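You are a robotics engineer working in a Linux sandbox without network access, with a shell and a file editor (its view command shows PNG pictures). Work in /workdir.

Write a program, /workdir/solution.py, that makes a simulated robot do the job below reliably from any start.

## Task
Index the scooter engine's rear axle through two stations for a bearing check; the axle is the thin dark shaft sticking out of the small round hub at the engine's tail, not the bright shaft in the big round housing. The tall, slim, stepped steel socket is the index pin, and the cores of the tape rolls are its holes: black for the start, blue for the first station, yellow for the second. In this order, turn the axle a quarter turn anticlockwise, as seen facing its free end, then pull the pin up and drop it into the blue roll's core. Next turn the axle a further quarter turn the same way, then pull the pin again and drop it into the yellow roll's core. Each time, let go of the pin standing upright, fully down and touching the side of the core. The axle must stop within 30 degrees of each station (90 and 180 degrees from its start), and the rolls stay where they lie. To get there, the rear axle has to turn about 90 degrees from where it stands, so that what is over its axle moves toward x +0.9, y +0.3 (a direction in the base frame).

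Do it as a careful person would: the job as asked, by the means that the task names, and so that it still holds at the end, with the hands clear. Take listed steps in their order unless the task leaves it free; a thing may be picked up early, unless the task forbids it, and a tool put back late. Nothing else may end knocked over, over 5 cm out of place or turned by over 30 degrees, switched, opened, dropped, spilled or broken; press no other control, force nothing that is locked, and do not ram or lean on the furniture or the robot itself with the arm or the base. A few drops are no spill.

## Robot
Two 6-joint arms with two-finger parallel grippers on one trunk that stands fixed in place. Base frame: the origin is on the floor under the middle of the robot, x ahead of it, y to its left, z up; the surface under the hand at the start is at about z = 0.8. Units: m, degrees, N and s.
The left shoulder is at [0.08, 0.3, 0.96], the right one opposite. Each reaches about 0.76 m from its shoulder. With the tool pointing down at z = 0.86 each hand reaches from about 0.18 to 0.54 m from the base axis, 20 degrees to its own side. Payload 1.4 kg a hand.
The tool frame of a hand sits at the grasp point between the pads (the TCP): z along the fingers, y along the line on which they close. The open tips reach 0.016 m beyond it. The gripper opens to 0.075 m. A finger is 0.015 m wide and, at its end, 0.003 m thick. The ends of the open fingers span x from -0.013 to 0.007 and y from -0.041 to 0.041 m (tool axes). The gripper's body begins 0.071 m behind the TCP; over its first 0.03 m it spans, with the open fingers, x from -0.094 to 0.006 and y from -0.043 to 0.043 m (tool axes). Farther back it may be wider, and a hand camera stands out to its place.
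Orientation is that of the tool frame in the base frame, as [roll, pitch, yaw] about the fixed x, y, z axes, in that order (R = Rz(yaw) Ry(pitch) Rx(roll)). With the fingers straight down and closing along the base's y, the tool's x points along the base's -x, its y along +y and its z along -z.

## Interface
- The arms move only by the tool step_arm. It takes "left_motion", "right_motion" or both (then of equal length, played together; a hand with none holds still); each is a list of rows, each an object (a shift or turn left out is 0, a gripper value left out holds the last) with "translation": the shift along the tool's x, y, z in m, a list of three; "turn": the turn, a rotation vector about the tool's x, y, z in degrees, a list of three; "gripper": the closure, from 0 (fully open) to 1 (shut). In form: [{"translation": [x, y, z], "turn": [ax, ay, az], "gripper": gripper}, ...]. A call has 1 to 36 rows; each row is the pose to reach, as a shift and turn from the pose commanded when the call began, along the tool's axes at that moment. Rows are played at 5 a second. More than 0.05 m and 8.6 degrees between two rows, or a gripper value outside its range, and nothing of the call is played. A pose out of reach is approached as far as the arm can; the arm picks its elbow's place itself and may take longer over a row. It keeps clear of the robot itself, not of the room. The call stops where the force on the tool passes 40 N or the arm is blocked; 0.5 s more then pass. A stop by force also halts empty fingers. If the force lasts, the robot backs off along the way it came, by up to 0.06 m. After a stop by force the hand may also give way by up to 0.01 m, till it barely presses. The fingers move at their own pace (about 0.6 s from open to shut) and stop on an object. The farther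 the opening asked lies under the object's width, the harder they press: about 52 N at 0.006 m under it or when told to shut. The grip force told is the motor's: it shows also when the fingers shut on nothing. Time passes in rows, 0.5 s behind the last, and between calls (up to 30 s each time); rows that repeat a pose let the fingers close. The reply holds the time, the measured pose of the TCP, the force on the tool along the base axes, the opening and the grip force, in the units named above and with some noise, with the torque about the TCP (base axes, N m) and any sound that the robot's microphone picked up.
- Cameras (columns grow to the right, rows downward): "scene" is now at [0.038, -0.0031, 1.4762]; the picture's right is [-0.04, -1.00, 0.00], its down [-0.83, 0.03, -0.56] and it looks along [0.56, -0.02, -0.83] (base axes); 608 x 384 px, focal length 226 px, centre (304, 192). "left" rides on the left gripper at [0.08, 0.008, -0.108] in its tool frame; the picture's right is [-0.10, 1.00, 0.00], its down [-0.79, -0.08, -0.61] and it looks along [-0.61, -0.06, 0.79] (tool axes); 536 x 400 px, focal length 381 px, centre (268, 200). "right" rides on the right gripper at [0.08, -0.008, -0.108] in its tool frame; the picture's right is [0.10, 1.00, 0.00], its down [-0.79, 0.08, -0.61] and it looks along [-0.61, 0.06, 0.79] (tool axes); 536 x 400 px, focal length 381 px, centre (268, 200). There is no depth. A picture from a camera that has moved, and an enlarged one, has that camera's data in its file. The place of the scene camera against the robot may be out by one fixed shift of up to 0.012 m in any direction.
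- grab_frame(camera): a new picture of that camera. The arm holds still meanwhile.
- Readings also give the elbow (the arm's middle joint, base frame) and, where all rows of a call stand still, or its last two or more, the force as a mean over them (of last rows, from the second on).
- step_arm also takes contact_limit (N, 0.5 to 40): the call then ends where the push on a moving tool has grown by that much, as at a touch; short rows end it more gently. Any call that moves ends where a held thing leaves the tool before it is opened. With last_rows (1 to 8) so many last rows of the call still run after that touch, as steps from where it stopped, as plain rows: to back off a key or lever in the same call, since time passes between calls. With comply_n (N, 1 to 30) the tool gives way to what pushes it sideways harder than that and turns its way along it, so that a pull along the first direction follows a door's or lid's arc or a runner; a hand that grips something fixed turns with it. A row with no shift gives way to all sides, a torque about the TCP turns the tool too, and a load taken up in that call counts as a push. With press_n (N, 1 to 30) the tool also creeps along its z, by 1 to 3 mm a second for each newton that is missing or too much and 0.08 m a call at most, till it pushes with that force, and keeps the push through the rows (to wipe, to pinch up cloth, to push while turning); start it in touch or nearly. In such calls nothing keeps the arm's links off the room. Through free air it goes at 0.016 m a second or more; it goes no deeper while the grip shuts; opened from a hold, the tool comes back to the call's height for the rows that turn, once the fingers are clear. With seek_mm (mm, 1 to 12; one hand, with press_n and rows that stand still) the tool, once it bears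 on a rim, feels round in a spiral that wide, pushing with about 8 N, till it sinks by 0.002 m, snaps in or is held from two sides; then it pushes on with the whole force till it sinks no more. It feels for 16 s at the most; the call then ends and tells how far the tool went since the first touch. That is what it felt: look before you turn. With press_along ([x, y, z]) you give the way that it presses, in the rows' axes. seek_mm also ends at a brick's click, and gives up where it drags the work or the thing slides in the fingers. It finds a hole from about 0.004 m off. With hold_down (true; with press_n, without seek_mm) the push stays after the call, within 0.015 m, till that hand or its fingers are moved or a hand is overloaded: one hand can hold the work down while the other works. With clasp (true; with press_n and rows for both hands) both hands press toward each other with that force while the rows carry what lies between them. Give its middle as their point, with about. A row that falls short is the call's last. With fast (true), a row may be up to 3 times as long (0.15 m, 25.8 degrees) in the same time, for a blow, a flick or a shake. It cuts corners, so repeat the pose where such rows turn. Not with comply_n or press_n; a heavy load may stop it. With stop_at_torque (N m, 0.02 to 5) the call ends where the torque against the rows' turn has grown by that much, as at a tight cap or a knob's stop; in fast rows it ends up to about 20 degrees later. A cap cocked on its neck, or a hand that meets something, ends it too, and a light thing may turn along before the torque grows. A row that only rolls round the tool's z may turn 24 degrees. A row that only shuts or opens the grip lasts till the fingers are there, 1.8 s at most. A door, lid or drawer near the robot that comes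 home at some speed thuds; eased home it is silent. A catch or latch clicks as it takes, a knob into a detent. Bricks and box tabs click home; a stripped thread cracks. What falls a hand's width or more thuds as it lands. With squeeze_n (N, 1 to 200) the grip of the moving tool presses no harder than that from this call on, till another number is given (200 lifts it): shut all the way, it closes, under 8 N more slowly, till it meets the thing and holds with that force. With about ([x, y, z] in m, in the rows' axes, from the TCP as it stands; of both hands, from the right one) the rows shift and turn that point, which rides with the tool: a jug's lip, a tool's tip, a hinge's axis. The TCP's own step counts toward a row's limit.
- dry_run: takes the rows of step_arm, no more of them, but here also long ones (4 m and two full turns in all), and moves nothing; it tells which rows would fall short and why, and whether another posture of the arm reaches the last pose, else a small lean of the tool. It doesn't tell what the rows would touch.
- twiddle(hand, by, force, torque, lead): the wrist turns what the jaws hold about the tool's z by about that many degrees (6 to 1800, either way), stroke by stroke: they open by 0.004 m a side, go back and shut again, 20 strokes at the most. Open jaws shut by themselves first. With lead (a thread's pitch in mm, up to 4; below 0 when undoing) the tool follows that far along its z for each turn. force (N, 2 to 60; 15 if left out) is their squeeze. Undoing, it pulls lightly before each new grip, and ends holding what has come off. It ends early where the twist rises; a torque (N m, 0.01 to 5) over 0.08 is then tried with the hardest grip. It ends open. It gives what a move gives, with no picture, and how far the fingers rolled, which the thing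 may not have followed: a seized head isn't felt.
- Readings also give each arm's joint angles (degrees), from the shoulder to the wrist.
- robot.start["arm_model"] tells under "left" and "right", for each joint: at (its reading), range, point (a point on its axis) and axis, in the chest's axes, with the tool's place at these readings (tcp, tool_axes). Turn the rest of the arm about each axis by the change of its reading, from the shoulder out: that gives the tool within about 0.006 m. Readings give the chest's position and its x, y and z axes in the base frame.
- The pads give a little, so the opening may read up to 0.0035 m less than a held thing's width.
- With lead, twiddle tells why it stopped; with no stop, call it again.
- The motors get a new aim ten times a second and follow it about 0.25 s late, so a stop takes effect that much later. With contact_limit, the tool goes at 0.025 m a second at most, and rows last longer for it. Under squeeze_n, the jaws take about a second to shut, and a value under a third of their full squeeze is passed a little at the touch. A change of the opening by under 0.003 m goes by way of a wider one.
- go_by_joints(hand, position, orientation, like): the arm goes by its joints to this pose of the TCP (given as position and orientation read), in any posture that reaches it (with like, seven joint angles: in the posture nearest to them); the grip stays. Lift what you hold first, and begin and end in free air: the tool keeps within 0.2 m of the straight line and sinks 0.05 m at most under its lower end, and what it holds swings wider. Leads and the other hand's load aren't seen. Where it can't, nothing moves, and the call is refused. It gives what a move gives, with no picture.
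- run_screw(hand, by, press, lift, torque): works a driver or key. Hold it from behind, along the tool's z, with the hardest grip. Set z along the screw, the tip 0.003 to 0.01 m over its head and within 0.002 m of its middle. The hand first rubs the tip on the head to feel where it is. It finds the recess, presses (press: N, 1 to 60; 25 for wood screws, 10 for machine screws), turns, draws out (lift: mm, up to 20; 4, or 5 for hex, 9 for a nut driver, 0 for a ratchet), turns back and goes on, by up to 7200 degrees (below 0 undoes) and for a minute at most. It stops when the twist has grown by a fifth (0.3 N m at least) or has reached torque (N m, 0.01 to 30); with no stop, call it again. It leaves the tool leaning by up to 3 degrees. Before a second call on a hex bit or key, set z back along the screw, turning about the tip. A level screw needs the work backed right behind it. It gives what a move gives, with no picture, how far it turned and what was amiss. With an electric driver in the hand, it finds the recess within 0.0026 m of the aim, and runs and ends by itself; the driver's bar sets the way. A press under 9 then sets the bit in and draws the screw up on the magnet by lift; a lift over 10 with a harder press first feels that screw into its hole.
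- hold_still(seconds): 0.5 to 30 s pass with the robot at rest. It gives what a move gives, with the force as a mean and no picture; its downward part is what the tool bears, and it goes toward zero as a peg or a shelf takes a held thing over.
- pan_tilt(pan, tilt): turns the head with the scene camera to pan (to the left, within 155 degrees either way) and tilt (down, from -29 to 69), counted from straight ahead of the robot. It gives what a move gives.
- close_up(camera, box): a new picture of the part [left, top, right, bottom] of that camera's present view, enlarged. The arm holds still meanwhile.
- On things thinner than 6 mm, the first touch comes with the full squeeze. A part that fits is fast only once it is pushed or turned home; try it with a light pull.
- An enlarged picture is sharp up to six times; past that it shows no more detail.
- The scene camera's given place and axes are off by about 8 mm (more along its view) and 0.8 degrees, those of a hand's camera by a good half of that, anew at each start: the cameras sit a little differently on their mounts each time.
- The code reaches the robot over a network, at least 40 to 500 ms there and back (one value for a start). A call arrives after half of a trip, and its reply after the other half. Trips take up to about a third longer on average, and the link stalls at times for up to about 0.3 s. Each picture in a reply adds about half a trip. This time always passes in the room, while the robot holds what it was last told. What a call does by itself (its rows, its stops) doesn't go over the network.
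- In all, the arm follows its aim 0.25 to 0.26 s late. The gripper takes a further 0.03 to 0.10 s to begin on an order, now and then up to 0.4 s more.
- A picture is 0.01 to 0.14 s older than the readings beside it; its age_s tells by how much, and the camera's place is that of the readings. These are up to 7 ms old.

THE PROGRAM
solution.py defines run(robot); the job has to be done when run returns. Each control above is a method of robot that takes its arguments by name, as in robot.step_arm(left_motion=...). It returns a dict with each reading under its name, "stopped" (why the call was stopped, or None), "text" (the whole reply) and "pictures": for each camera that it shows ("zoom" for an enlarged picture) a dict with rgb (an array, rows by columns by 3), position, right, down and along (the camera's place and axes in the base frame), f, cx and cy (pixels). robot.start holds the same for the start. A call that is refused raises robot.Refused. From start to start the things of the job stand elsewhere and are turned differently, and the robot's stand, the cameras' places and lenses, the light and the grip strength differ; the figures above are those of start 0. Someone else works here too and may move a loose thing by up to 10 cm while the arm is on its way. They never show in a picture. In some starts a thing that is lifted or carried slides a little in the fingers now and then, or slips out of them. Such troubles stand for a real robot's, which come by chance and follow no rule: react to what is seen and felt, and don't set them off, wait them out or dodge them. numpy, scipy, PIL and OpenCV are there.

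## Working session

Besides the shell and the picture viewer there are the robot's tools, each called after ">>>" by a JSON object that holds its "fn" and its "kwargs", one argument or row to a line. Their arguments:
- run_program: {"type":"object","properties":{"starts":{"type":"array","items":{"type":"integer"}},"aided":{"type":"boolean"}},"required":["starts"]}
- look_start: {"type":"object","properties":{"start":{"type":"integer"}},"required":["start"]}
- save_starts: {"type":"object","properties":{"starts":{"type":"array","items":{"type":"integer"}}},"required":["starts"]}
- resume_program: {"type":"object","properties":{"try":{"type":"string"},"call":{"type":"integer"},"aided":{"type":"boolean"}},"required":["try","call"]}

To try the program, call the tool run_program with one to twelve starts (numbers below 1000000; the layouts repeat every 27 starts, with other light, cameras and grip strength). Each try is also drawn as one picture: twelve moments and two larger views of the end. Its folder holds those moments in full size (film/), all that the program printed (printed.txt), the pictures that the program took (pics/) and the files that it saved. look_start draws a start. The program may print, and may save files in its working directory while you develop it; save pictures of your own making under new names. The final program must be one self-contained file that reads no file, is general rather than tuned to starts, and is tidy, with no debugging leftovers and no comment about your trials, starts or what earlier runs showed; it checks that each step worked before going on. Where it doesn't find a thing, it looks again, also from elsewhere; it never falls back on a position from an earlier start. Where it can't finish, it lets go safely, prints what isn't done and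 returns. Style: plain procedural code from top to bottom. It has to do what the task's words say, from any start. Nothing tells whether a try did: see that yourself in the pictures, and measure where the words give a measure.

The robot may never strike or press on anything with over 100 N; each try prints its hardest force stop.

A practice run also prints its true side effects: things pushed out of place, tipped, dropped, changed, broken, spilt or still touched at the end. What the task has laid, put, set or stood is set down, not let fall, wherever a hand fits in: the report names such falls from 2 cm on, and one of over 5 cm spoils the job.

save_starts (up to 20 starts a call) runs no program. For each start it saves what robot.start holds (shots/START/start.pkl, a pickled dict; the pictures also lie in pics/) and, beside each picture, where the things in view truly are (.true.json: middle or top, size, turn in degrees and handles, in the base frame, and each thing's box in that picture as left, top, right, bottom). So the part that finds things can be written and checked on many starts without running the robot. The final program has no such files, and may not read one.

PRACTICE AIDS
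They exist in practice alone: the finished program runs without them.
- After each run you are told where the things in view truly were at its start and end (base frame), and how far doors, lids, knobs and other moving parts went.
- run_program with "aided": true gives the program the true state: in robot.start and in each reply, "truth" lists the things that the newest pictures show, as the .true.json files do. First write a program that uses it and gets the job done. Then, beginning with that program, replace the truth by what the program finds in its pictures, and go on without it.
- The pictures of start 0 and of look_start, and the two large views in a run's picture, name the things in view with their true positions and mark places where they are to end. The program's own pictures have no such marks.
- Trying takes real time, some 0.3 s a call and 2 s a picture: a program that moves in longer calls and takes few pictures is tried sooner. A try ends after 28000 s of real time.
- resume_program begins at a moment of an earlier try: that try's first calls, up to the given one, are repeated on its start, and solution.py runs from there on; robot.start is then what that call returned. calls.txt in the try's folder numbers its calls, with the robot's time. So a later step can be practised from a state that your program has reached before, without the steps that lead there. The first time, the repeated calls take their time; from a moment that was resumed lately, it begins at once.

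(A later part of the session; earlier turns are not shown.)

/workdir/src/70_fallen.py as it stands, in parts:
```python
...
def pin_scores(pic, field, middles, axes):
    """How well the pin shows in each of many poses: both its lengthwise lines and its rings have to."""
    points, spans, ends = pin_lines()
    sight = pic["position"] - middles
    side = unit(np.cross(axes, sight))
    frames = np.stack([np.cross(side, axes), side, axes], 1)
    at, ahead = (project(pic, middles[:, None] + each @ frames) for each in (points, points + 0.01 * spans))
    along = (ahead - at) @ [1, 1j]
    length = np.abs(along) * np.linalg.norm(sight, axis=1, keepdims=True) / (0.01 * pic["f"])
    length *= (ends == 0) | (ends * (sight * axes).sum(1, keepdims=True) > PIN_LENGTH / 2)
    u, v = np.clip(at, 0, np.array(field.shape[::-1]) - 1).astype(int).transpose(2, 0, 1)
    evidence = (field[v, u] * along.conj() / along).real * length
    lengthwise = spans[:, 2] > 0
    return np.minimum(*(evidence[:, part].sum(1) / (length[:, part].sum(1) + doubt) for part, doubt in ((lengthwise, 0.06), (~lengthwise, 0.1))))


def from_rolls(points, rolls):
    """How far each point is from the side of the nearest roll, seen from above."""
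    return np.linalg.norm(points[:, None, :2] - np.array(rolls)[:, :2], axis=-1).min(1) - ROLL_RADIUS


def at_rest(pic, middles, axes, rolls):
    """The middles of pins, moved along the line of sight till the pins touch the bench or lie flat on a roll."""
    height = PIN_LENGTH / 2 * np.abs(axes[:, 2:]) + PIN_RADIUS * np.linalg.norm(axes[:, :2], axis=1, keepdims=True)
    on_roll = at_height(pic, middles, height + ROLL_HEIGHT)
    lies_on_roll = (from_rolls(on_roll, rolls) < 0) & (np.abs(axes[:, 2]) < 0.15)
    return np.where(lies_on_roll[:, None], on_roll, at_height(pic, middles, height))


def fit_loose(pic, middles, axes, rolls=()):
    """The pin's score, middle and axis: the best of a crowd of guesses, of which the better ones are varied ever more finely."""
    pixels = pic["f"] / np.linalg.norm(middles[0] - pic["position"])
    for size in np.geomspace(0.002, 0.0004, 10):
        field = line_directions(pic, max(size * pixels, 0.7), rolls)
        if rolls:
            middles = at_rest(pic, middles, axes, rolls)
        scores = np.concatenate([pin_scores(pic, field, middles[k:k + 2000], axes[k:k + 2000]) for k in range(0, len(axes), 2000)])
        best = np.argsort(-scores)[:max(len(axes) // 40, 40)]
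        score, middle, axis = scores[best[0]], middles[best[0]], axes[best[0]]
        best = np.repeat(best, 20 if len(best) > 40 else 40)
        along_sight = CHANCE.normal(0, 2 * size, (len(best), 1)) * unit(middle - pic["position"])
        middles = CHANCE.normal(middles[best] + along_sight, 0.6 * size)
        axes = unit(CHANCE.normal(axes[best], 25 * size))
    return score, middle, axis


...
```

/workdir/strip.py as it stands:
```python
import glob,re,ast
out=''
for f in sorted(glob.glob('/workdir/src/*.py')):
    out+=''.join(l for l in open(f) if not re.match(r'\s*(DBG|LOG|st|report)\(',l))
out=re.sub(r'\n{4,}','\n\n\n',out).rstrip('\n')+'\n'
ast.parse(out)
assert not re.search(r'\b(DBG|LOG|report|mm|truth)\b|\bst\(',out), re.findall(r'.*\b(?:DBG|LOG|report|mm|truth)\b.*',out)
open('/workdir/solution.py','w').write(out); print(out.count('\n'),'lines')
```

View /workdir/my/a.png

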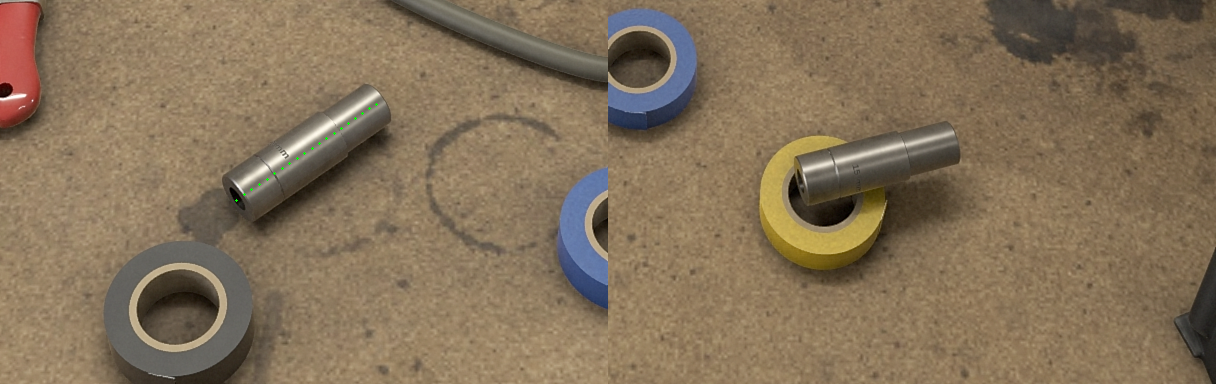

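```bash
cd /workdir && python3 - <<'EOF'
def sub(f,a,b):
    s=open(f).read(); assert s.count(a)==1,(f,a,s.count(a)); open(f,'w').write(s.replace(a,b))
f='src/70_fallen.py'
sub(f,"(from_rolls(on_roll, rolls) < 0)","(from_rolls(on_roll, rolls) < 0.008)")
sub(f,'''    """How well the pin shows in each of many poses: both its lengthwise lines and its rings have to."""''','''    """How well the pin's lengthwise lines and its rings show in each of many poses."""''')
sub(f,'''    return np.minimum(*(evidence[:, part].sum(1) / (length[:, part].sum(1) + doubt) for part, doubt in ((lengthwise, 0.06), (~lengthwise, 0.1))))
''','''    return np.stack([evidence[:, part].sum(1) / (length[:, part].sum(1) + doubt) for part, doubt in ((lengthwise, 0.06), (~lengthwise, 0.1))], 1)
''')
sub(f,'''        best = np.argsort(-scores)[:max(len(axes) // 40, 40)]
''','''        scores = scores.min(1) + 300 * (size - 0.0004) * scores.max(1)
        best = np.argsort(-scores)[:max(len(axes) // 40, 40)]
''')
EOF
python3 t42.py 031_start116:0,1,3 030_start121:0 030_start120:0 030_start123:0 030_start119:0,1,2 2>&1 | sed -E 's/  +/ /g' | awk '/^ \[/{ if ($0 ~ / 0\.(1[2-9]|[2-9])[0-9]* \[/) print; next} {print}'; cat t41.py | head -40
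```

```text
== runs/031_start116 6 []
 spot pin 
 [450. 30. 812.1] 0.156 [470.4 28.9 814.3] [ 0.65 -0.76 -0.05] 
 [490. 0. 812.1] 0.156 [470.2 28.7 814.2] [ 0.64 -0.76 -0.05] 
(array([0.4444, 0.0593, 0.8163]), array([ 0.6435, -0.7636, -0.0531])) 12.415112225
 spot pin 
 [ 277.8 -119. 819. ] 0.130 [ 260.6 -113.7 841.7] [-0.36 -0.03 0.93] 
 [365. 80. 812.1] 0.141 [370.8 78.8 840.3] [-0.42 -0.32 0.85] 
 [ 285. -120. 812.1] 0.141 [ 260.4 -114.1 841.6] [-0.37 -0.04 0.93] 
 [450. 25. 812.1] 0.162 [465.4 31. 814.3] [ 0.65 -0.76 -0.06] 
 [420. 90. 812.1] 0.140 [371. 78.8 840.2] [-0.43 -0.33 0.84] 
 [ 435. -110. 812.1] 0.120 [ 407. -102.1 839.9] [-0.56 -0.07 0.83]
(array([0.4393, 0.0613, 0.8166]), array([ 0.652 , -0.7562, -0.0561])) 14.310874794999998
 spot pin 
 [460. 15. 812.1] 0.168 [470.2 28.6 814.1] [ 0.65 -0.76 -0.05] 
(array([0.4444, 0.0591, 0.8161]), array([ 0.6466, -0.7611, -0.0505])) 9.308122218999998
== runs/030_start121 5 []
 spot pin 
 [ 360. -100. 812.1] 0.163 [368.8 -81.2 831.1] [ 0.28 -0.96 0. ] 
 [355. -45. 812.1] 0.166 [368.3 -81.3 831.1] [ 0.27 -0.96 -0. ] 
(array([ 0.3577, -0.0427, 0.8311]), array([ 0.2657, -0.9641, -0.0001])) 11.239966103
== runs/030_start120 4 []
 spot pin 
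 [445. 65. 812.1] 0.221 [468.3 63.3 838.5] [ 0.64 -0.05 0.77] 
 [515. 65. 812.1] 0.197 [468.3 63.1 838.3] [ 0.65 -0.04 0.76] 
(array([0.4428, 0.0654, 0.8077]), array([ 0.6365, -0.0515, 0.7696])) 12.004855190999997
== runs/030_start123 4 []
 spot pin 
None 6.354188184999998
== runs/030_start119 5 []
 spot pin 
 [400. 175. 812.1] 0.206 [426.2 168.2 815.2] [ 0.91 -0.42 -0.08] 
 [450. 150. 812.1] 0.207 [426.1 168.1 815.4] [ 0.91 -0.41 -0.08] 
(array([0.3898, 0.1847, 0.8188]), array([ 0.9064, -0.414 , -0.0838])) 10.860714450000003
 spot pin 
 [355. 135. 812.1] 0.280 [369.1 136.7 827.9] [-0.33 -0.84 0.42] 
 [380. 180. 812.1] 0.264 [368.9 136.6 828.1] [-0.33 -0.84 0.43]
(array([0.3823, 0.1704, 0.811 ]), array([-0.3304, -0.8434, 0.4237])) 11.05800353699999
 spot pin 
 [345. 195. 812.1] 0.190 [346. 194.3 840.2] [0.02 0.01 1. ] 
 [375. 235. 812.1] 0.188 [346.7 194.7 840.2] [0.01 0.01 1. ]
(array([0.3454, 0.1939, 0.8002]), array([0.015 , 0.0103, 0.9998])) 9.69664732999999
from dev import *
def lines(pic,m,a):
    side=unit(np.cross(a,pic['position']-m)); P,D,E=pin_lines(); return (m+P@np.array([np.cross(side,a),side,a]))[(E==0)|(E*((pic['position']-m)@a)>0.04)]
if __name__=='__main__':
  fs=[f for f in sorted(glob.glob('runs/026_start113/pics/*.png')) if json.load(open(f[:-4]+'.json'))['position'][2]<1.2 and ('zoom' in f)]
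  ims=[]
  for f,foot,a in zip(fs,([418.5,8,812],[410.7,19.2,808.2],[402.6,-51.9,797.9],[401.3,-55.4,800.7]),([0.464,-0.885,0.011],[0.477,-0.877,-0.045],[0.03,-0.018,1],[0,0,1])):
    pic=load(f); a=unit(a); m=np.array(foot)/1000+0.04*a
    for k in range(4):
        s,ft,b=fit_loose(pic,CHANCE.normal(m,0.008,(40000,3)),unit(CHANCE.normal(a,0.08,(40000,3)))); print(f[-12:],round(s,3),mm(ft),b.round(3),mm(np.linalg.norm(ft+0.04*b-pic['position'])))
    ims.append(draw(pic,[lines(pic,ft+0.04*b,b)],1.5 and 2)[::1,::1])
  sheet([cv2.resize(i,None,fx=0.7,fy=0.7,interpolation=cv2.INTER_AREA) for i in ims],2)
```

```bash
cd /workdir && python3 strip.py && cp solution.py clean_a.py
```

```text
1305 lines
```

>>> {"fn": "run_program", "kwargs": {
  "starts": [124,125,126,127,128,129,130,131,132,133]
}}

```text
start 124: the program ran to its end; ended at 416 s after 339 calls; force stops 0; side effects: none; picture: runs/032_start124/film.png
truly, at the start (base frame, m): rear axle middle [0.708, -0.137, 0.909], turned to 0.0 degrees (shut 0.0, open 360.0); deep socket middle [0.4, 0.2, 0.84], turned -90.0 degrees; insulating tape middle [0.334, 0.114, 0.809], turned 37.0 degrees; insulating tape middle [0.378, -0.024, 0.809], turned 180.0 degrees; lighter flint wheel middle [0.276, -0.487, 0.865], turned to -0.0 degrees (shut 0.0, open 360.0); lighter gas key middle [0.271, -0.489, 0.859], slid to -0.0 (shut 0.0, open 0.003); lighter middle [0.279, -0.487, 0.834], turned -165.0 degrees; engine spark plug middle [0.354, -0.346, 1.173], turned to 0.0 degrees (shut 0.0, open 360.0); centre stand middle [0.362, -0.306, 0.905], turned to -0.0 degrees (shut 85.0, open 0.0); crankcase bolt middle [0.406, -0.283, 1.082], turned -161.0 degrees; insulating tape middle [0.4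, 0.2, 0.809], turned -90.0 degrees; clear box lid middle [0.331, -0.653, 0.854], turned to 69.0 degrees (shut 0.0, open 170.0); ratchet middle [0.388, -0.572, 0.811], turned 129.0 degrees; crankcase bolt middle [0.452, -0.257, 1.145], turned -161.0 degrees; clear plastic box middle [0.313, -0.67, 0.811], turned 132.0 degrees; crankshaft middle [0.464, -0.228, 1.063], turned to 0.0 degrees (shut 0.0, open 360.0)
truly, at the end (base frame, m): rear axle middle [0.707, -0.135, 0.909], turned to 170.2 degrees (shut 0.0, open 360.0); deep socket middle [0.38, -0.02, 0.84], turned -128.0 degrees; insulating tape middle [0.332, 0.118, 0.809], turned 38.0 degrees; insulating tape middle [0.377, -0.024, 0.809], turned 178.0 degrees; lighter flint wheel middle [0.276, -0.487, 0.865], turned to -0.0 degrees (shut 0.0, open 360.0); lighter gas key middle [0.271, -0.489, 0.859], slid to -0.0 (shut 0.0, open 0.003); centre stand middle [0.362, -0.305, 0.905], turned to -0.0 degrees (shut 85.0, open 0.0); engine spark plug middle [0.355, -0.346, 1.173], turned to -0.0 degrees (shut 0.0, open 360.0); lighter middle [0.279, -0.487, 0.834], turned -165.0 degrees; crankcase bolt middle [0.406, -0.282, 1.082], turned -160.0 degrees; crankshaft middle [0.463, -0.227, 1.063], turned to 0.0 degrees (shut 0.0, open 360.0); crankcase bolt middle [0.452, -0.257, 1.145], turned -160.0 degrees; insulating tape middle [0.403, 0.201, 0.809], turned -91.0 degrees; long string of old sealant middle [0.454, -0.303, 0.802]; ratchet middle [0.388, -0.572, 0.811], turned 129.0 degrees; short string of old sealant middle [0.461, -0.298, 0.802]
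truly, parts that move: rear axle turns from 0 (shut) to 360 (open) degrees: 0 at the start, 0 to 170.2 on the way, 170.2 at the end; lighter flint wheel turns from 0 (shut) to 360 (open) degrees: -0 at the start, -0 to -0 on the way, -0 at the end; lighter gas key slides from 0 (shut) to 3 (open) mm: -0 at the start, -0 to -0 on the way, -0 at the end; engine spark plug turns from 0 (shut) to 360 (open) degrees: 0 at the start, 0 to 0 on the way, -0 at the end; centre stand turns from 85 (shut) to 0 (open) degrees: -0 at the start, -0 to -0 on the way, -0 at the end; clear box lid turns from 0 (shut) to 170 (open) degrees: 69 at the start, 69 to 69 on the way, 69 at the end; crankshaft turns from 0 (shut) to 360 (open) degrees: 0 at the start, 0 to 0 on the way, 0 at the end; ratchet reversing lever turns from -25 (shut) to 25 (open) degrees: 25 at the start, 25 to 25 on the way, 25 at the end
Trouble: the pin has slid too far in the fingers
Trouble: the pin has slid too far in the fingers
Trouble: the pin does not stand in the yellow roll
Done.

start 125: the program ran to its end; ended at 318 s after 284 calls; force stops 0; side effects: none; picture: runs/032_start125/film.png
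truly, at the start (base frame, m): rear axle middle [0.758, -0.187, 0.909], turned to 0.0 degrees (shut 0.0, open 360.0); deep socket middle [0.45, 0.15, 0.84], turned -90.0 degrees; insulating tape middle [0.327, 0.044, 0.809], turned -149.0 degrees; insulating tape middle [0.362, -0.061, 0.809], turned 10.0 degrees; centre stand middle [0.412, -0.356, 0.905], turned to -0.0 degrees (shut 85.0, open 0.0); insulating tape middle [0.45, 0.15, 0.809], turned -90.0 degrees; long string of old sealant middle [0.504, -0.353, 0.802]; grey hose middle [0.584, -0.108, 0.844]; grease brush middle [0.63, 0.24, 0.808], turned 2.0 degrees; water pump pliers middle [0.631, -0.334, 0.809], turned -90.0 degrees; gearbox cover middle [0.597, 0.439, 0.807], turned -86.0 degrees; pliers handle middle [0.628, -0.318, 0.81], turned to -0.0 degrees (shut -3.0, open 28.0); piston middle [0.67, 0.29, 0.823], turned -70.0 degrees; crankcase bolt middle [0.555, -0.291, 1.102], turned -161.0 degrees; crankcase bolt middle [0.502, -0.307, 1.145], turned -161.0 degrees; scooter engine middle [0.631, -0.376, 1.034], turned -161.0 degrees
truly, at the end (base frame, m): rear axle middle [0.758, -0.187, 0.909], turned to 183.9 degrees (shut 0.0, open 360.0); deep socket middle [0.366, -0.058, 0.84], turned -121.0 degrees; insulating tape middle [0.324, 0.049, 0.809], turned -149.0 degrees; insulating tape middle [0.361, -0.061, 0.809], turned 10.0 degrees; centre stand middle [0.412, -0.356, 0.905], turned to -0.0 degrees (shut 85.0, open 0.0); lighter flint wheel middle [0.326, -0.537, 0.865], turned to -0.0 degrees (shut 0.0, open 360.0); lighter gas key middle [0.321, -0.539, 0.859], slid to -0.0 (shut 0.0, open 0.003); engine spark plug middle [0.404, -0.396, 1.173], turned to 0.0 degrees (shut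 0.0, open 360.0); crankcase bolt middle [0.456, -0.333, 1.082], turned -161.0 degrees; lighter middle [0.329, -0.537, 0.834], turned -165.0 degrees; crankshaft middle [0.514, -0.278, 1.063], turned to -0.0 degrees (shut 0.0, open 360.0); crankcase bolt middle [0.502, -0.307, 1.145], turned -161.0 degrees; long string of old sealant middle [0.504, -0.353, 0.802]; insulating tape middle [0.447, 0.151, 0.809], turned -89.0 degrees; short string of old sealant middle [0.511, -0.348, 0.802]; crankcase bolt middle [0.535, -0.332, 1.182], turned -161.0 degrees
truly, parts that move: rear axle turns from 0 (shut) to 360 (open) degrees: 0 at the start, 0 to 184 on the way, 183.9 at the end; centre stand turns from 85 (shut) to 0 (open) degrees: -0 at the start, -0 to -0 on the way, -0 at the end; pliers handle turns from -3 (shut) to 28 (open) degrees: -0 at the start, -0 to -0 on the way, -0 at the end; engine spark plug turns from 0 (shut) to 360 (open) degrees: 0 at the start, 0 to 0 on the way, 0 at the end; crankshaft turns from 0 (shut) to 360 (open) degrees: 0 at the start, 0 to 0 on the way, -0 at the end; clear box lid turns from 0 (shut) to 170 (open) degrees: 69 at the start, 69 to 69 on the way, 69 at the end; lighter flint wheel turns from 0 (shut) to 360 (open) degrees: -0 at the start, -0 to -0 on the way, -0 at the end; lighter gas key slides from 0 (shut) to 3 (open) mm: -0 at the start, -0 to -0 on the way, -0 at the end
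Done.

start 126: the program ran to its end; ended at 289 s after 246 calls; force stops 0; side effects: none; picture: runs/032_start126/film.png
truly, at the start (base frame, m): rear axle middle [0.758, -0.187, 0.909], turned to 0.0 degrees (shut 0.0, open 360.0); deep socket middle [0.45, 0.15, 0.84], turned -90.0 degrees; insulating tape middle [0.43, 0.031, 0.809], turned 146.0 degrees; insulating tape middle [0.397, -0.098, 0.809], turned -111.0 degrees; centre stand middle [0.412, -0.356, 0.905], turned to -0.0 degrees (shut 85.0, open 0.0); insulating tape middle [0.45, 0.15, 0.809], turned -90.0 degrees; long string of old sealant middle [0.504, -0.353, 0.802]; short string of old sealant middle [0.511, -0.348, 0.802]; grey hose middle [0.584, -0.108, 0.844]; water pump pliers middle [0.631, -0.334, 0.809], turned -90.0 degrees; grease brush middle [0.63, 0.24, 0.808], turned 2.0 degrees; gearbox cover middle [0.597, 0.439, 0.807], turned -86.0 degrees; pliers handle middle [0.628, -0.318, 0.81], turned to -0.0 degrees (shut -3.0, open 28.0); piston middle [0.67, 0.29, 0.823], turned -70.0 degrees; crankcase bolt middle [0.555, -0.291, 1.102], turned -161.0 degrees; crankcase bolt middle [0.502, -0.307, 1.145], turned -161.0 degrees
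truly, at the end (base frame, m): rear axle middle [0.758, -0.187, 0.909], turned to 177.2 degrees (shut 0.0, open 360.0); deep socket middle [0.394, -0.093, 0.84], turned -118.0 degrees; insulating tape middle [0.427, 0.029, 0.809], turned 146.0 degrees; insulating tape middle [0.397, -0.097, 0.809], turned -111.0 degrees; centre stand middle [0.412, -0.356, 0.905], turned to -0.0 degrees (shut 85.0, open 0.0); lighter flint wheel middle [0.326, -0.537, 0.865], turned to -0.0 degrees (shut 0.0, open 360.0); lighter gas key middle [0.321, -0.539, 0.859], slid to -0.0 (shut 0.0, open 0.003); engine spark plug middle [0.404, -0.396, 1.173], turned to 0.0 degrees (shut 0.0, open 360.0); lighter middle [0.329, -0.537, 0.834], turned -165.0 degrees; crankshaft middle [0.514, -0.278, 1.063], turned to -0.0 degrees (shut 0.0, open 360.0); crankcase bolt middle [0.502, -0.307, 1.145], turned -161.0 degrees; long string of old sealant middle [0.504, -0.353, 0.802]; short string of old sealant middle [0.511, -0.348, 0.802]; crankcase bolt middle [0.535, -0.332, 1.182], turned -161.0 degrees; insulating tape middle [0.447, 0.151, 0.809], turned -90.0 degrees; ratchet middle [0.438, -0.622, 0.811], turned 129.0 degrees
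truly, parts that move: rear axle turns from 0 (shut) to 360 (open) degrees: 0 at the start, 0 to 177.2 on the way, 177.2 at the end; centre stand turns from 85 (shut) to 0 (open) degrees: -0 at the start, -0 to -0 on the way, -0 at the end; pliers handle turns from -3 (shut) to 28 (open) degrees: -0 at the start, -0 to -0 on the way, -0 at the end; engine spark plug turns from 0 (shut) to 360 (open) degrees: 0 at the start, 0 to 0 on the way, 0 at the end; crankshaft turns from 0 (shut) to 360 (open) degrees: 0 at the start, 0 to 0 on the way, -0 at the end; clear box lid turns from 0 (shut) to 170 (open) degrees: 69 at the start, 69 to 69 on the way, 69 at the end; lighter flint wheel turns from 0 (shut) to 360 (open) degrees: -0 at the start, -0 to -0 on the way, -0 at the end; lighter gas key slides from 0 (shut) to 3 (open) mm: -0 at the start, -0 to -0 on the way, -0 at the end
Done.

start 127: the program ran to its end; ended at 291 s after 256 calls; force stops 0; side effects: none; picture: runs/032_start127/film.png
truly, at the start (base frame, m): rear axle middle [0.708, -0.137, 0.909], turned to 0.0 degrees (shut 0.0, open 360.0); deep socket middle [0.4, 0.2, 0.84], turned -90.0 degrees; insulating tape middle [0.36, 0.054, 0.809], turned -22.0 degrees; insulating tape middle [0.356, -0.05, 0.809], turned -140.0 degrees; lighter flint wheel middle [0.276, -0.487, 0.865], turned to -0.0 degrees (shut 0.0, open 360.0); lighter gas key middle [0.271, -0.489, 0.859], slid to -0.0 (shut 0.0, open 0.003); engine spark plug middle [0.354, -0.346, 1.173], turned to 0.0 degrees (shut 0.0, open 360.0); lighter middle [0.279, -0.487, 0.834], turned -165.0 degrees; centre stand middle [0.362, -0.306, 0.905], turned to -0.0 degrees (shut 85.0, open 0.0); crankcase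 bolt middle [0.406, -0.283, 1.082], turned -161.0 degrees; insulating tape middle [0.4, 0.2, 0.809], turned -90.0 degrees; clear box lid middle [0.331, -0.653, 0.854], turned to 69.0 degrees (shut 0.0, open 170.0); ratchet middle [0.388, -0.572, 0.811], turned 129.0 degrees; crankcase bolt middle [0.452, -0.257, 1.145], turned -161.0 degrees; crankshaft middle [0.464, -0.228, 1.063], turned to 0.0 degrees (shut 0.0, open 360.0); clear plastic box middle [0.313, -0.67, 0.811], turned 132.0 degrees
truly, at the end (base frame, m): rear axle middle [0.707, -0.136, 0.909], turned to 179.4 degrees (shut 0.0, open 360.0); deep socket middle [0.361, -0.048, 0.84], turned -130.0 degrees; insulating tape middle [0.357, 0.055, 0.809], turned -22.0 degrees; insulating tape middle [0.356, -0.051, 0.809], turned -139.0 degrees; centre stand middle [0.362, -0.305, 0.905], turned to -0.0 degrees (shut 85.0, open 0.0); lighter flint wheel middle [0.276, -0.487, 0.865], turned to -0.0 degrees (shut 0.0, open 360.0); lighter gas key middle [0.271, -0.489, 0.859], slid to -0.0 (shut 0.0, open 0.003); engine spark plug middle [0.355, -0.346, 1.173], turned to 0.0 degrees (shut 0.0, open 360.0); lighter middle [0.279, -0.487, 0.834], turned -165.0 degrees; crankshaft middle [0.463, -0.227, 1.063], turned to 0.0 degrees (shut 0.0, open 360.0); crankcase bolt middle [0.452, -0.257, 1.145], turned -160.0 degrees; insulating tape middle [0.399, 0.2, 0.809], turned -90.0 degrees; long string of old sealant middle [0.454, -0.303, 0.802]; short string of old sealant middle [0.461, -0.298, 0.802]; crankcase bolt middle [0.485, -0.281, 1.182], turned -160.0 degrees; ratchet middle [0.388, -0.572, 0.811], turned 129.0 degrees
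truly, parts that move: rear axle turns from 0 (shut) to 360 (open) degrees: 0 at the start, 0 to 179.4 on the way, 179.4 at the end; lighter flint wheel turns from 0 (shut) to 360 (open) degrees: -0 at the start, -0 to -0 on the way, -0 at the end; lighter gas key slides from 0 (shut) to 3 (open) mm: -0 at the start, -0 to -0 on the way, -0 at the end; engine spark plug turns from 0 (shut) to 360 (open) degrees: 0 at the start, 0 to 0 on the way, 0 at the end; centre stand turns from 85 (shut) to 0 (open) degrees: -0 at the start, -0 to -0 on the way, -0 at the end; clear box lid turns from 0 (shut) to 170 (open) degrees: 69 at the start, 69 to 69 on the way, 69 at the end; crankshaft turns from 0 (shut) to 360 (open) degrees: 0 at the start, 0 to 0 on the way, 0 at the end; pliers handle turns from -3 (shut) to 28 (open) degrees: -0 at the start, -0 to -0 on the way, -0 at the end
Done.

start 128: the program ran to its end; ended at 380 s after 259 calls; force stops 0; side effects: none; picture: runs/032_start128/film.png
truly, at the start (base frame, m): rear axle middle [0.708, -0.087, 0.909], turned to 0.0 degrees (shut 0.0, open 360.0); deep socket middle [0.4, 0.25, 0.84], turned -90.0 degrees; insulating tape middle [0.303, 0.118, 0.809], turned -55.0 degrees; insulating tape middle [0.423, -0.002, 0.809], turned 50.0 degrees; lighter flint wheel middle [0.276, -0.437, 0.865], turned to -0.0 degrees (shut 0.0, open 360.0); lighter gas key middle [0.271, -0.439, 0.859], slid to -0.0 (shut 0.0, open 0.003); lighter middle [0.279, -0.437, 0.834], turned -165.0 degrees; clear box lid middle [0.331, -0.603, 0.854], turned to 69.0 degrees (shut 0.0, open 170.0); insulating tape middle [0.4, 0.25, 0.809], turned -90.0 degrees; engine spark plug middle [0.354, -0.296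, 1.173], turned to 0.0 degrees (shut 0.0, open 360.0); ratchet middle [0.388, -0.522, 0.811], turned 129.0 degrees; centre stand middle [0.362, -0.256, 0.905], turned to -0.0 degrees (shut 85.0, open 0.0); clear plastic box middle [0.313, -0.62, 0.811], turned 132.0 degrees; crankcase bolt middle [0.406, -0.233, 1.082], turned -161.0 degrees; ratchet socket middle [0.447, -0.565, 0.811], turned to 0.0 degrees (shut 0.0, open 360.0); impact driver middle [0.391, -0.75, 0.928], turned 103.0 degrees
truly, at the end (base frame, m): rear axle middle [0.708, -0.087, 0.909], turned to 175.7 degrees (shut 0.0, open 360.0); deep socket middle [0.426, 0.003, 0.84], turned -123.0 degrees; insulating tape middle [0.303, 0.12, 0.809], turned -54.0 degrees; insulating tape middle [0.424, -0.001, 0.809], turned 51.0 degrees; lighter flint wheel middle [0.276, -0.437, 0.865], turned to -0.0 degrees (shut 0.0, open 360.0); lighter gas key middle [0.271, -0.439, 0.859], slid to -0.0 (shut 0.0, open 0.003); lighter middle [0.279, -0.437, 0.834], turned -165.0 degrees; centre stand middle [0.362, -0.256, 0.905], turned to -0.0 degrees (shut 85.0, open 0.0); engine spark plug middle [0.354, -0.296, 1.173], turned to 0.0 degrees (shut 0.0, open 360.0); insulating tape middle [0.398, 0.25, 0.809], turned -90.0 degrees; clear box lid middle [0.331, -0.603, 0.854], turned to 69.0 degrees (shut 0.0, open 170.0); ratchet middle [0.388, -0.522, 0.811], turned 129.0 degrees; crankshaft middle [0.464, -0.178, 1.063], turned to 0.0 degrees (shut 0.0, open 360.0); clear plastic box middle [0.313, -0.62, 0.811], turned 132.0 degrees; long string of old sealant middle [0.454, -0.253, 0.802]; short string of old sealant middle [0.461, -0.248, 0.802]
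truly, parts that move: rear axle turns from 0 (shut) to 360 (open) degrees: 0 at the start, 0 to 175.7 on the way, 175.7 at the end; lighter flint wheel turns from 0 (shut) to 360 (open) degrees: -0 at the start, -0 to -0 on the way, -0 at the end; lighter gas key slides from 0 (shut) to 3 (open) mm: -0 at the start, -0 to -0 on the way, -0 at the end; clear box lid turns from 0 (shut) to 170 (open) degrees: 69 at the start, 69 to 69 on the way, 69 at the end; engine spark plug turns from 0 (shut) to 360 (open) degrees: 0 at the start, 0 to 0 on the way, 0 at the end; centre stand turns from 85 (shut) to 0 (open) degrees: -0 at the start, -0 to -0 on the way, -0 at the end; ratchet socket turns from 0 (shut) to 360 (open) degrees: 0 at the start, 0 to 0 on the way, 0 at the end; crankshaft turns from 0 (shut) to 360 (open) degrees: 0 at the start, 0 to 0 on the way, 0 at the end
Done.

start 129: the program ran to its end; ended at 382 s after 265 calls; force stops 0; side effects: none; picture: runs/032_start129/film.png
truly, at the start (base frame, m): rear axle middle [0.708, -0.087, 0.909], turned to 0.0 degrees (shut 0.0, open 360.0); deep socket middle [0.4, 0.25, 0.84], turned -90.0 degrees; insulating tape middle [0.415, 0.073, 0.809], turned 166.0 degrees; insulating tape middle [0.288, 0.068, 0.809], turned -49.0 degrees; lighter flint wheel middle [0.276, -0.437, 0.865], turned to -0.0 degrees (shut 0.0, open 360.0); lighter gas key middle [0.271, -0.439, 0.859], slid to -0.0 (shut 0.0, open 0.003); lighter middle [0.279, -0.437, 0.834], turned -165.0 degrees; engine spark plug middle [0.354, -0.296, 1.173], turned to 0.0 degrees (shut 0.0, open 360.0); insulating tape middle [0.4, 0.25, 0.809], turned -90.0 degrees; clear box lid middle [0.331, -0.603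, 0.854], turned to 69.0 degrees (shut 0.0, open 170.0); centre stand middle [0.362, -0.256, 0.905], turned to -0.0 degrees (shut 85.0, open 0.0); ratchet middle [0.388, -0.522, 0.811], turned 129.0 degrees; crankcase bolt middle [0.406, -0.233, 1.082], turned -161.0 degrees; clear plastic box middle [0.313, -0.62, 0.811], turned 132.0 degrees; ratchet socket middle [0.447, -0.565, 0.811], turned to 0.0 degrees (shut 0.0, open 360.0); crankcase bolt middle [0.452, -0.207, 1.145], turned -161.0 degrees
truly, at the end (base frame, m): rear axle middle [0.708, -0.087, 0.909], turned to 176.5 degrees (shut 0.0, open 360.0); deep socket middle [0.293, 0.069, 0.84], turned -126.0 degrees; insulating tape middle [0.411, 0.075, 0.809], turned 165.0 degrees; insulating tape middle [0.288, 0.067, 0.809], turned -49.0 degrees; lighter flint wheel middle [0.276, -0.437, 0.865], turned to -0.0 degrees (shut 0.0, open 360.0); lighter gas key middle [0.271, -0.439, 0.859], slid to -0.0 (shut 0.0, open 0.003); lighter middle [0.279, -0.437, 0.834], turned -165.0 degrees; centre stand middle [0.362, -0.256, 0.905], turned to -0.0 degrees (shut 85.0, open 0.0); engine spark plug middle [0.354, -0.296, 1.173], turned to 0.0 degrees (shut 0.0, open 360.0); crankcase bolt middle [0.406, -0.233, 1.082], turned -161.0 degrees; insulating tape middle [0.401, 0.25, 0.809], turned -90.0 degrees; clear box lid middle [0.331, -0.603, 0.854], turned to 69.0 degrees (shut 0.0, open 170.0); ratchet middle [0.388, -0.522, 0.811], turned 129.0 degrees; crankcase bolt middle [0.452, -0.207, 1.145], turned -161.0 degrees; crankshaft middle [0.464, -0.178, 1.063], turned to 0.0 degrees (shut 0.0, open 360.0); clear plastic box middle [0.313, -0.62, 0.811], turned 132.0 degrees
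truly, parts that move: rear axle turns from 0 (shut) to 360 (open) degrees: 0 at the start, 0 to 176.5 on the way, 176.5 at the end; lighter flint wheel turns from 0 (shut) to 360 (open) degrees: -0 at the start, -0 to -0 on the way, -0 at the end; lighter gas key slides from 0 (shut) to 3 (open) mm: -0 at the start, -0 to -0 on the way, -0 at the end; engine spark plug turns from 0 (shut) to 360 (open) degrees: 0 at the start, 0 to 0 on the way, 0 at the end; clear box lid turns from 0 (shut) to 170 (open) degrees: 69 at the start, 69 to 69 on the way, 69 at the end; centre stand turns from 85 (shut) to 0 (open) degrees: -0 at the start, -0 to -0 on the way, -0 at the end; ratchet socket turns from 0 (shut) to 360 (open) degrees: 0 at the start, 0 to 0 on the way, 0 at the end; crankshaft turns from 0 (shut) to 360 (open) degrees: 0 at the start, 0 to 0 on the way, 0 at the end
Trouble: the pin has slid too far in the fingers
Done.

start 130: the program ran to its end; ended at 355 s after 239 calls; force stops 0; side effects: none; picture: runs/032_start130/film.png
truly, at the start (base frame, m): rear axle middle [0.708, -0.237, 0.909], turned to 0.0 degrees (shut 0.0, open 360.0); deep socket middle [0.4, 0.1, 0.84], turned -90.0 degrees; insulating tape middle [0.308, -0.119, 0.809], turned -90.0 degrees; insulating tape middle [0.399, -0.148, 0.809], turned -7.0 degrees; grey hose middle [0.534, -0.158, 0.844]; centre stand middle [0.362, -0.406, 0.905], turned to -0.0 degrees (shut 85.0, open 0.0); gearbox cover middle [0.547, 0.389, 0.807], turned -86.0 degrees; long string of old sealant middle [0.454, -0.403, 0.802]; insulating tape middle [0.4, 0.1, 0.809], turned -90.0 degrees; grease brush middle [0.58, 0.19, 0.808], turned 2.0 degrees; water pump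 pliers middle [0.581, -0.384, 0.809], turned -90.0 degrees; piston middle [0.62, 0.24, 0.823], turned -70.0 degrees; pliers handle middle [0.578, -0.368, 0.81], turned to -0.0 degrees (shut -3.0, open 28.0); battery pack latch middle [0.545, 0.5, 0.831], turned to -0.0 degrees (shut 0.0, open 14.0); carburettor float bowl middle [0.65, 0.32, 0.813], turned -78.0 degrees; battery pack middle [0.6, 0.5, 0.822], turned -90.0 degrees
truly, at the end (base frame, m): rear axle middle [0.708, -0.237, 0.909], turned to 183.3 degrees (shut 0.0, open 360.0); deep socket middle [0.399, -0.144, 0.84], turned -134.0 degrees; insulating tape middle [0.308, -0.119, 0.809], turned -90.0 degrees; insulating tape middle [0.4, -0.149, 0.809], turned -6.0 degrees; centre stand middle [0.362, -0.406, 0.905], turned to -0.0 degrees (shut 85.0, open 0.0); engine spark plug middle [0.354, -0.446, 1.173], turned to 0.0 degrees (shut 0.0, open 360.0); lighter flint wheel middle [0.276, -0.587, 0.865], turned to -0.0 degrees (shut 0.0, open 360.0); lighter gas key middle [0.271, -0.589, 0.859], slid to -0.0 (shut 0.0, open 0.003); crankshaft middle [0.464, -0.328, 1.063], turned to 0.0 degrees (shut 0.0, open 360.0); lighter middle [0.279, -0.587, 0.834], turned -165.0 degrees; long string of old sealant middle [0.454, -0.403, 0.802]; crankcase bolt middle [0.485, -0.382, 1.182], turned -161.0 degrees; short string of old sealant middle [0.461, -0.398, 0.802]; scooter engine middle [0.581, -0.426, 1.034], turned -161.0 degrees; insulating tape middle [0.399, 0.101, 0.809], turned -90.0 degrees; ratchet middle [0.388, -0.672, 0.811], turned 129.0 degrees
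truly, parts that move: rear axle turns from 0 (shut) to 360 (open) degrees: 0 at the start, 0 to 183.3 on the way, 183.3 at the end; centre stand turns from 85 (shut) to 0 (open) degrees: -0 at the start, -0 to -0 on the way, -0 at the end; pliers handle turns from -3 (shut) to 28 (open) degrees: -0 at the start, -0 to -0 on the way, -0 at the end; battery pack latch turns from 0 (shut) to 14 (open) degrees: -0 at the start, -0 to -0 on the way, -0 at the end; engine spark plug turns from 0 (shut) to 360 (open) degrees: 0 at the start, 0 to 0 on the way, 0 at the end; clear box lid turns from 0 (shut) to 170 (open) degrees: 69 at the start, 69 to 69 on the way, 69 at the end; crankshaft turns from 0 (shut) to 360 (open) degrees: 0 at the start, 0 to 0 on the way, 0 at the end; lighter flint wheel turns from 0 (shut) to 360 (open) degrees: -0 at the start, -0 to -0 on the way, -0 at the end
Done.

start 131: the program ran to its end; ended at 350 s after 272 calls; force stops 0; side effects: none; picture: runs/032_start131/film.png
truly, at the start (base frame, m): rear axle middle [0.708, -0.187, 0.909], turned to 0.0 degrees (shut 0.0, open 360.0); deep socket middle [0.4, 0.15, 0.84], turned -90.0 degrees; insulating tape middle [0.365, 0.033, 0.809], turned -157.0 degrees; insulating tape middle [0.311, -0.1, 0.809], turned 114.0 degrees; centre stand middle [0.362, -0.356, 0.905], turned to -0.0 degrees (shut 85.0, open 0.0); short string of old sealant middle [0.461, -0.348, 0.802]; long string of old sealant middle [0.454, -0.353, 0.802]; insulating tape middle [0.4, 0.15, 0.809], turned -90.0 degrees; grey hose middle [0.534, -0.108, 0.844]; grease brush middle [0.58, 0.24, 0.808], turned 2.0 degrees; water pump pliers middle [0.581, -0.334, 0.809], turned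 -90.0 degrees; gearbox cover middle [0.547, 0.439, 0.807], turned -86.0 degrees; pliers handle middle [0.578, -0.318, 0.81], turned to -0.0 degrees (shut -3.0, open 28.0); piston middle [0.62, 0.29, 0.823], turned -70.0 degrees; scooter engine middle [0.581, -0.376, 1.034], turned -161.0 degrees; carburettor float bowl middle [0.65, 0.37, 0.813], turned -78.0 degrees
truly, at the end (base frame, m): rear axle middle [0.708, -0.187, 0.909], turned to 183.9 degrees (shut 0.0, open 360.0); deep socket middle [0.309, -0.099, 0.84], turned -123.0 degrees; insulating tape middle [0.363, 0.035, 0.809], turned -156.0 degrees; insulating tape middle [0.305, -0.101, 0.809], turned 110.0 degrees; centre stand middle [0.362, -0.356, 0.905], turned to -0.0 degrees (shut 85.0, open 0.0); engine spark plug middle [0.354, -0.396, 1.173], turned to 0.0 degrees (shut 0.0, open 360.0); lighter middle [0.279, -0.537, 0.834], turned -165.0 degrees; crankshaft middle [0.464, -0.278, 1.063], turned to 0.1 degrees (shut 0.0, open 360.0); crankcase bolt middle [0.452, -0.307, 1.145], turned -161.0 degrees; long string of old sealant middle [0.454, -0.353, 0.802]; short string of old sealant middle [0.461, -0.348, 0.802]; crankcase bolt middle [0.485, -0.332, 1.182], turned -161.0 degrees; insulating tape middle [0.399, 0.151, 0.809], turned -90.0 degrees; ratchet middle [0.388, -0.622, 0.811], turned 129.0 degrees; scooter engine middle [0.581, -0.376, 1.034], turned -161.0 degrees; clear box lid middle [0.331, -0.703, 0.854], turned to 69.0 degrees (shut 0.0, open 170.0)
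truly, parts that move: rear axle turns from 0 (shut) to 360 (open) degrees: 0 at the start, -0.2 to 183.9 on the way, 183.9 at the end; centre stand turns from 85 (shut) to 0 (open) degrees: -0 at the start, -0 to -0 on the way, -0 at the end; pliers handle turns from -3 (shut) to 28 (open) degrees: -0 at the start, -0 to -0 on the way, -0 at the end; battery pack latch turns from 0 (shut) to 14 (open) degrees: -0 at the start, -0 to -0 on the way, -0 at the end; engine spark plug turns from 0 (shut) to 360 (open) degrees: 0 at the start, 0 to 0 on the way, 0 at the end; crankshaft turns from 0 (shut) to 360 (open) degrees: 0.1 at the start, 0.1 to 0.1 on the way, 0.1 at the end; clear box lid turns from 0 (shut) to 170 (open) degrees: 69 at the start, 69 to 69 on the way, 69 at the end
Done.

start 132: the program ran to its end; ended at 277 s after 244 calls; force stops 0; side effects: none; picture: runs/032_start132/film.png
truly, at the start (base frame, m): rear axle middle [0.708, -0.137, 0.909], turned to 0.0 degrees (shut 0.0, open 360.0); deep socket middle [0.4, 0.2, 0.84], turned -90.0 degrees; insulating tape middle [0.385, 0.083, 0.809], turned 95.0 degrees; insulating tape middle [0.387, -0.023, 0.809], turned 15.0 degrees; lighter flint wheel middle [0.276, -0.487, 0.865], turned to -0.0 degrees (shut 0.0, open 360.0); lighter gas key middle [0.271, -0.489, 0.859], slid to -0.0 (shut 0.0, open 0.003); lighter middle [0.279, -0.487, 0.834], turned -165.0 degrees; engine spark plug middle [0.354, -0.346, 1.173], turned to 0.0 degrees (shut 0.0, open 360.0); centre stand middle [0.362, -0.306, 0.905], turned to -0.0 degrees (shut 85.0, open 0.0); crankcase bolt middle [0.406, -0.283, 1.082], turned -161.0 degrees; insulating tape middle [0.4, 0.2, 0.809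], turned -90.0 degrees; clear box lid middle [0.331, -0.653, 0.854], turned to 69.0 degrees (shut 0.0, open 170.0); ratchet middle [0.388, -0.572, 0.811], turned 129.0 degrees; crankcase bolt middle [0.452, -0.257, 1.145], turned -161.0 degrees; clear plastic box middle [0.313, -0.67, 0.811], turned 132.0 degrees; crankshaft middle [0.464, -0.228, 1.063], turned to 0.0 degrees (shut 0.0, open 360.0)
truly, at the end (base frame, m): rear axle middle [0.708, -0.137, 0.909], turned to 173.9 degrees (shut 0.0, open 360.0); deep socket middle [0.389, -0.02, 0.84], turned -121.0 degrees; insulating tape middle [0.383, 0.086, 0.809], turned 98.0 degrees; insulating tape middle [0.385, -0.023, 0.809], turned 15.0 degrees; lighter flint wheel middle [0.276, -0.487, 0.865], turned to -0.0 degrees (shut 0.0, open 360.0); lighter gas key middle [0.271, -0.489, 0.859], slid to -0.0 (shut 0.0, open 0.003); centre stand middle [0.362, -0.306, 0.905], turned to -0.0 degrees (shut 85.0, open 0.0); engine spark plug middle [0.354, -0.346, 1.173], turned to 0.0 degrees (shut 0.0, open 360.0); lighter middle [0.279, -0.487, 0.834], turned -165.0 degrees; crankshaft middle [0.464, -0.228, 1.063], turned to 0.0 degrees (shut 0.0, open 360.0); insulating tape middle [0.398, 0.201, 0.809], turned -90.0 degrees; long string of old sealant middle [0.454, -0.303, 0.802]; ratchet middle [0.388, -0.572, 0.811], turned 129.0 degrees; short string of old sealant middle [0.461, -0.298, 0.802]; clear box lid middle [0.331, -0.653, 0.854], turned to 69.0 degrees (shut 0.0, open 170.0); clear plastic box middle [0.313, -0.67, 0.811], turned 132.0 degrees
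truly, parts that move: rear axle turns from 0 (shut) to 360 (open) degrees: 0 at the start, 0 to 173.9 on the way, 173.9 at the end; lighter flint wheel turns from 0 (shut) to 360 (open) degrees: -0 at the start, -0 to -0 on the way, -0 at the end; lighter gas key slides from 0 (shut) to 3 (open) mm: -0 at the start, -0 to -0 on the way, -0 at the end; engine spark plug turns from 0 (shut) to 360 (open) degrees: 0 at the start, 0 to 0 on the way, 0 at the end; centre stand turns from 85 (shut) to 0 (open) degrees: -0 at the start, -0 to -0 on the way, -0 at the end; clear box lid turns from 0 (shut) to 170 (open) degrees: 69 at the start, 69 to 69 on the way, 69 at the end; crankshaft turns from 0 (shut) to 360 (open) degrees: 0 at the start, 0 to 0 on the way, 0 at the end; ratchet reversing lever turns from -25 (shut) to 25 (open) degrees: 25 at the start, 25 to 25 on the way, 25 at the end
Done.

start 133: the program ran to its end; ended at 775 s after 444 calls; force stops 0; side effects: none; picture: runs/032_start133/film.png
truly, at the start (base frame, m): rear axle middle [0.758, -0.187, 0.909], turned to 0.0 degrees (shut 0.0, open 360.0); deep socket middle [0.45, 0.15, 0.84], turned -90.0 degrees; insulating tape middle [0.358, 0.145, 0.809], turned 63.0 degrees; insulating tape middle [0.345, -0.085, 0.809], turned -74.0 degrees; centre stand middle [0.412, -0.356, 0.905], turned to -0.0 degrees (shut 85.0, open 0.0); insulating tape middle [0.45, 0.15, 0.809], turned -90.0 degrees; long string of old sealant middle [0.504, -0.353, 0.802]; short string of old sealant middle [0.511, -0.348, 0.802]; grey hose middle [0.584, -0.108, 0.844]; water pump pliers middle [0.631, -0.334, 0.809], turned -90.0 degrees; grease brush middle [0.63, 0.24, 0.808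], turned 2.0 degrees; gearbox cover middle [0.597, 0.439, 0.807], turned -86.0 degrees; pliers handle middle [0.628, -0.318, 0.81], turned to -0.0 degrees (shut -3.0, open 28.0); piston middle [0.67, 0.29, 0.823], turned -70.0 degrees; crankcase bolt middle [0.555, -0.291, 1.102], turned -161.0 degrees; crankcase bolt middle [0.502, -0.307, 1.145], turned -161.0 degrees
truly, at the end (base frame, m): rear axle middle [0.758, -0.187, 0.909], turned to 175.3 degrees (shut 0.0, open 360.0); deep socket middle [0.338, -0.089, 0.84], turned -124.0 degrees; insulating tape middle [0.356, 0.146, 0.809], turned 64.0 degrees; insulating tape middle [0.335, -0.093, 0.809], turned -72.0 degrees; centre stand middle [0.412, -0.356, 0.905], turned to -0.0 degrees (shut 85.0, open 0.0); lighter flint wheel middle [0.326, -0.537, 0.865], turned to -0.0 degrees (shut 0.0, open 360.0); lighter gas key middle [0.321, -0.539, 0.859], slid to -0.0 (shut 0.0, open 0.003); engine spark plug middle [0.404, -0.396, 1.173], turned to 0.0 degrees (shut 0.0, open 360.0); crankcase bolt middle [0.456, -0.333, 1.082], turned -161.0 degrees; lighter middle [0.329, -0.537, 0.834], turned -165.0 degrees; crankshaft middle [0.514, -0.278, 1.063], turned to 0.0 degrees (shut 0.0, open 360.0); crankcase bolt middle [0.502, -0.307, 1.145], turned -161.0 degrees; long string of old sealant middle [0.504, -0.353, 0.802]; short string of old sealant middle [0.511, -0.348, 0.802]; crankcase bolt middle [0.539, -0.296, 1.154], turned -161.0 degrees; crankcase bolt middle [0.555, -0.291, 1.102], turned -161.0 degrees
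truly, parts that move: rear axle turns from 0 (shut) to 360 (open) degrees: 0 at the start, 0 to 175.5 on the way, 175.3 at the end; centre stand turns from 85 (shut) to 0 (open) degrees: -0 at the start, -0 to -0 on the way, -0 at the end; pliers handle turns from -3 (shut) to 28 (open) degrees: -0 at the start, -0 to -0 on the way, -0 at the end; engine spark plug turns from 0 (shut) to 360 (open) degrees: 0 at the start, 0 to 0 on the way, 0 at the end; crankshaft turns from 0 (shut) to 360 (open) degrees: 0 at the start, 0 to 0 on the way, 0 at the end; lighter flint wheel turns from 0 (shut) to 360 (open) degrees: -0 at the start, -0 to -0 on the way, -0 at the end; clear box lid turns from 0 (shut) to 170 (open) degrees: 69 at the start, 69 to 69 on the way, 69 at the end; lighter gas key slides from 0 (shut) to 3 (open) mm: -0 at the start, -0 to -0 on the way, -0 at the end
Trouble: the pin does not stand in the blue roll
Trouble: the pin does not stand in the blue roll
Trouble: the pin does not touch the core's side
Trouble: the pin does not stand in the yellow roll
Trouble: the pin does not stand in the yellow roll
Trouble: the pin does not stand in the yellow roll
Trouble: the pin does not stand in the yellow roll
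Not done: moving the pin to the yellow roll
```

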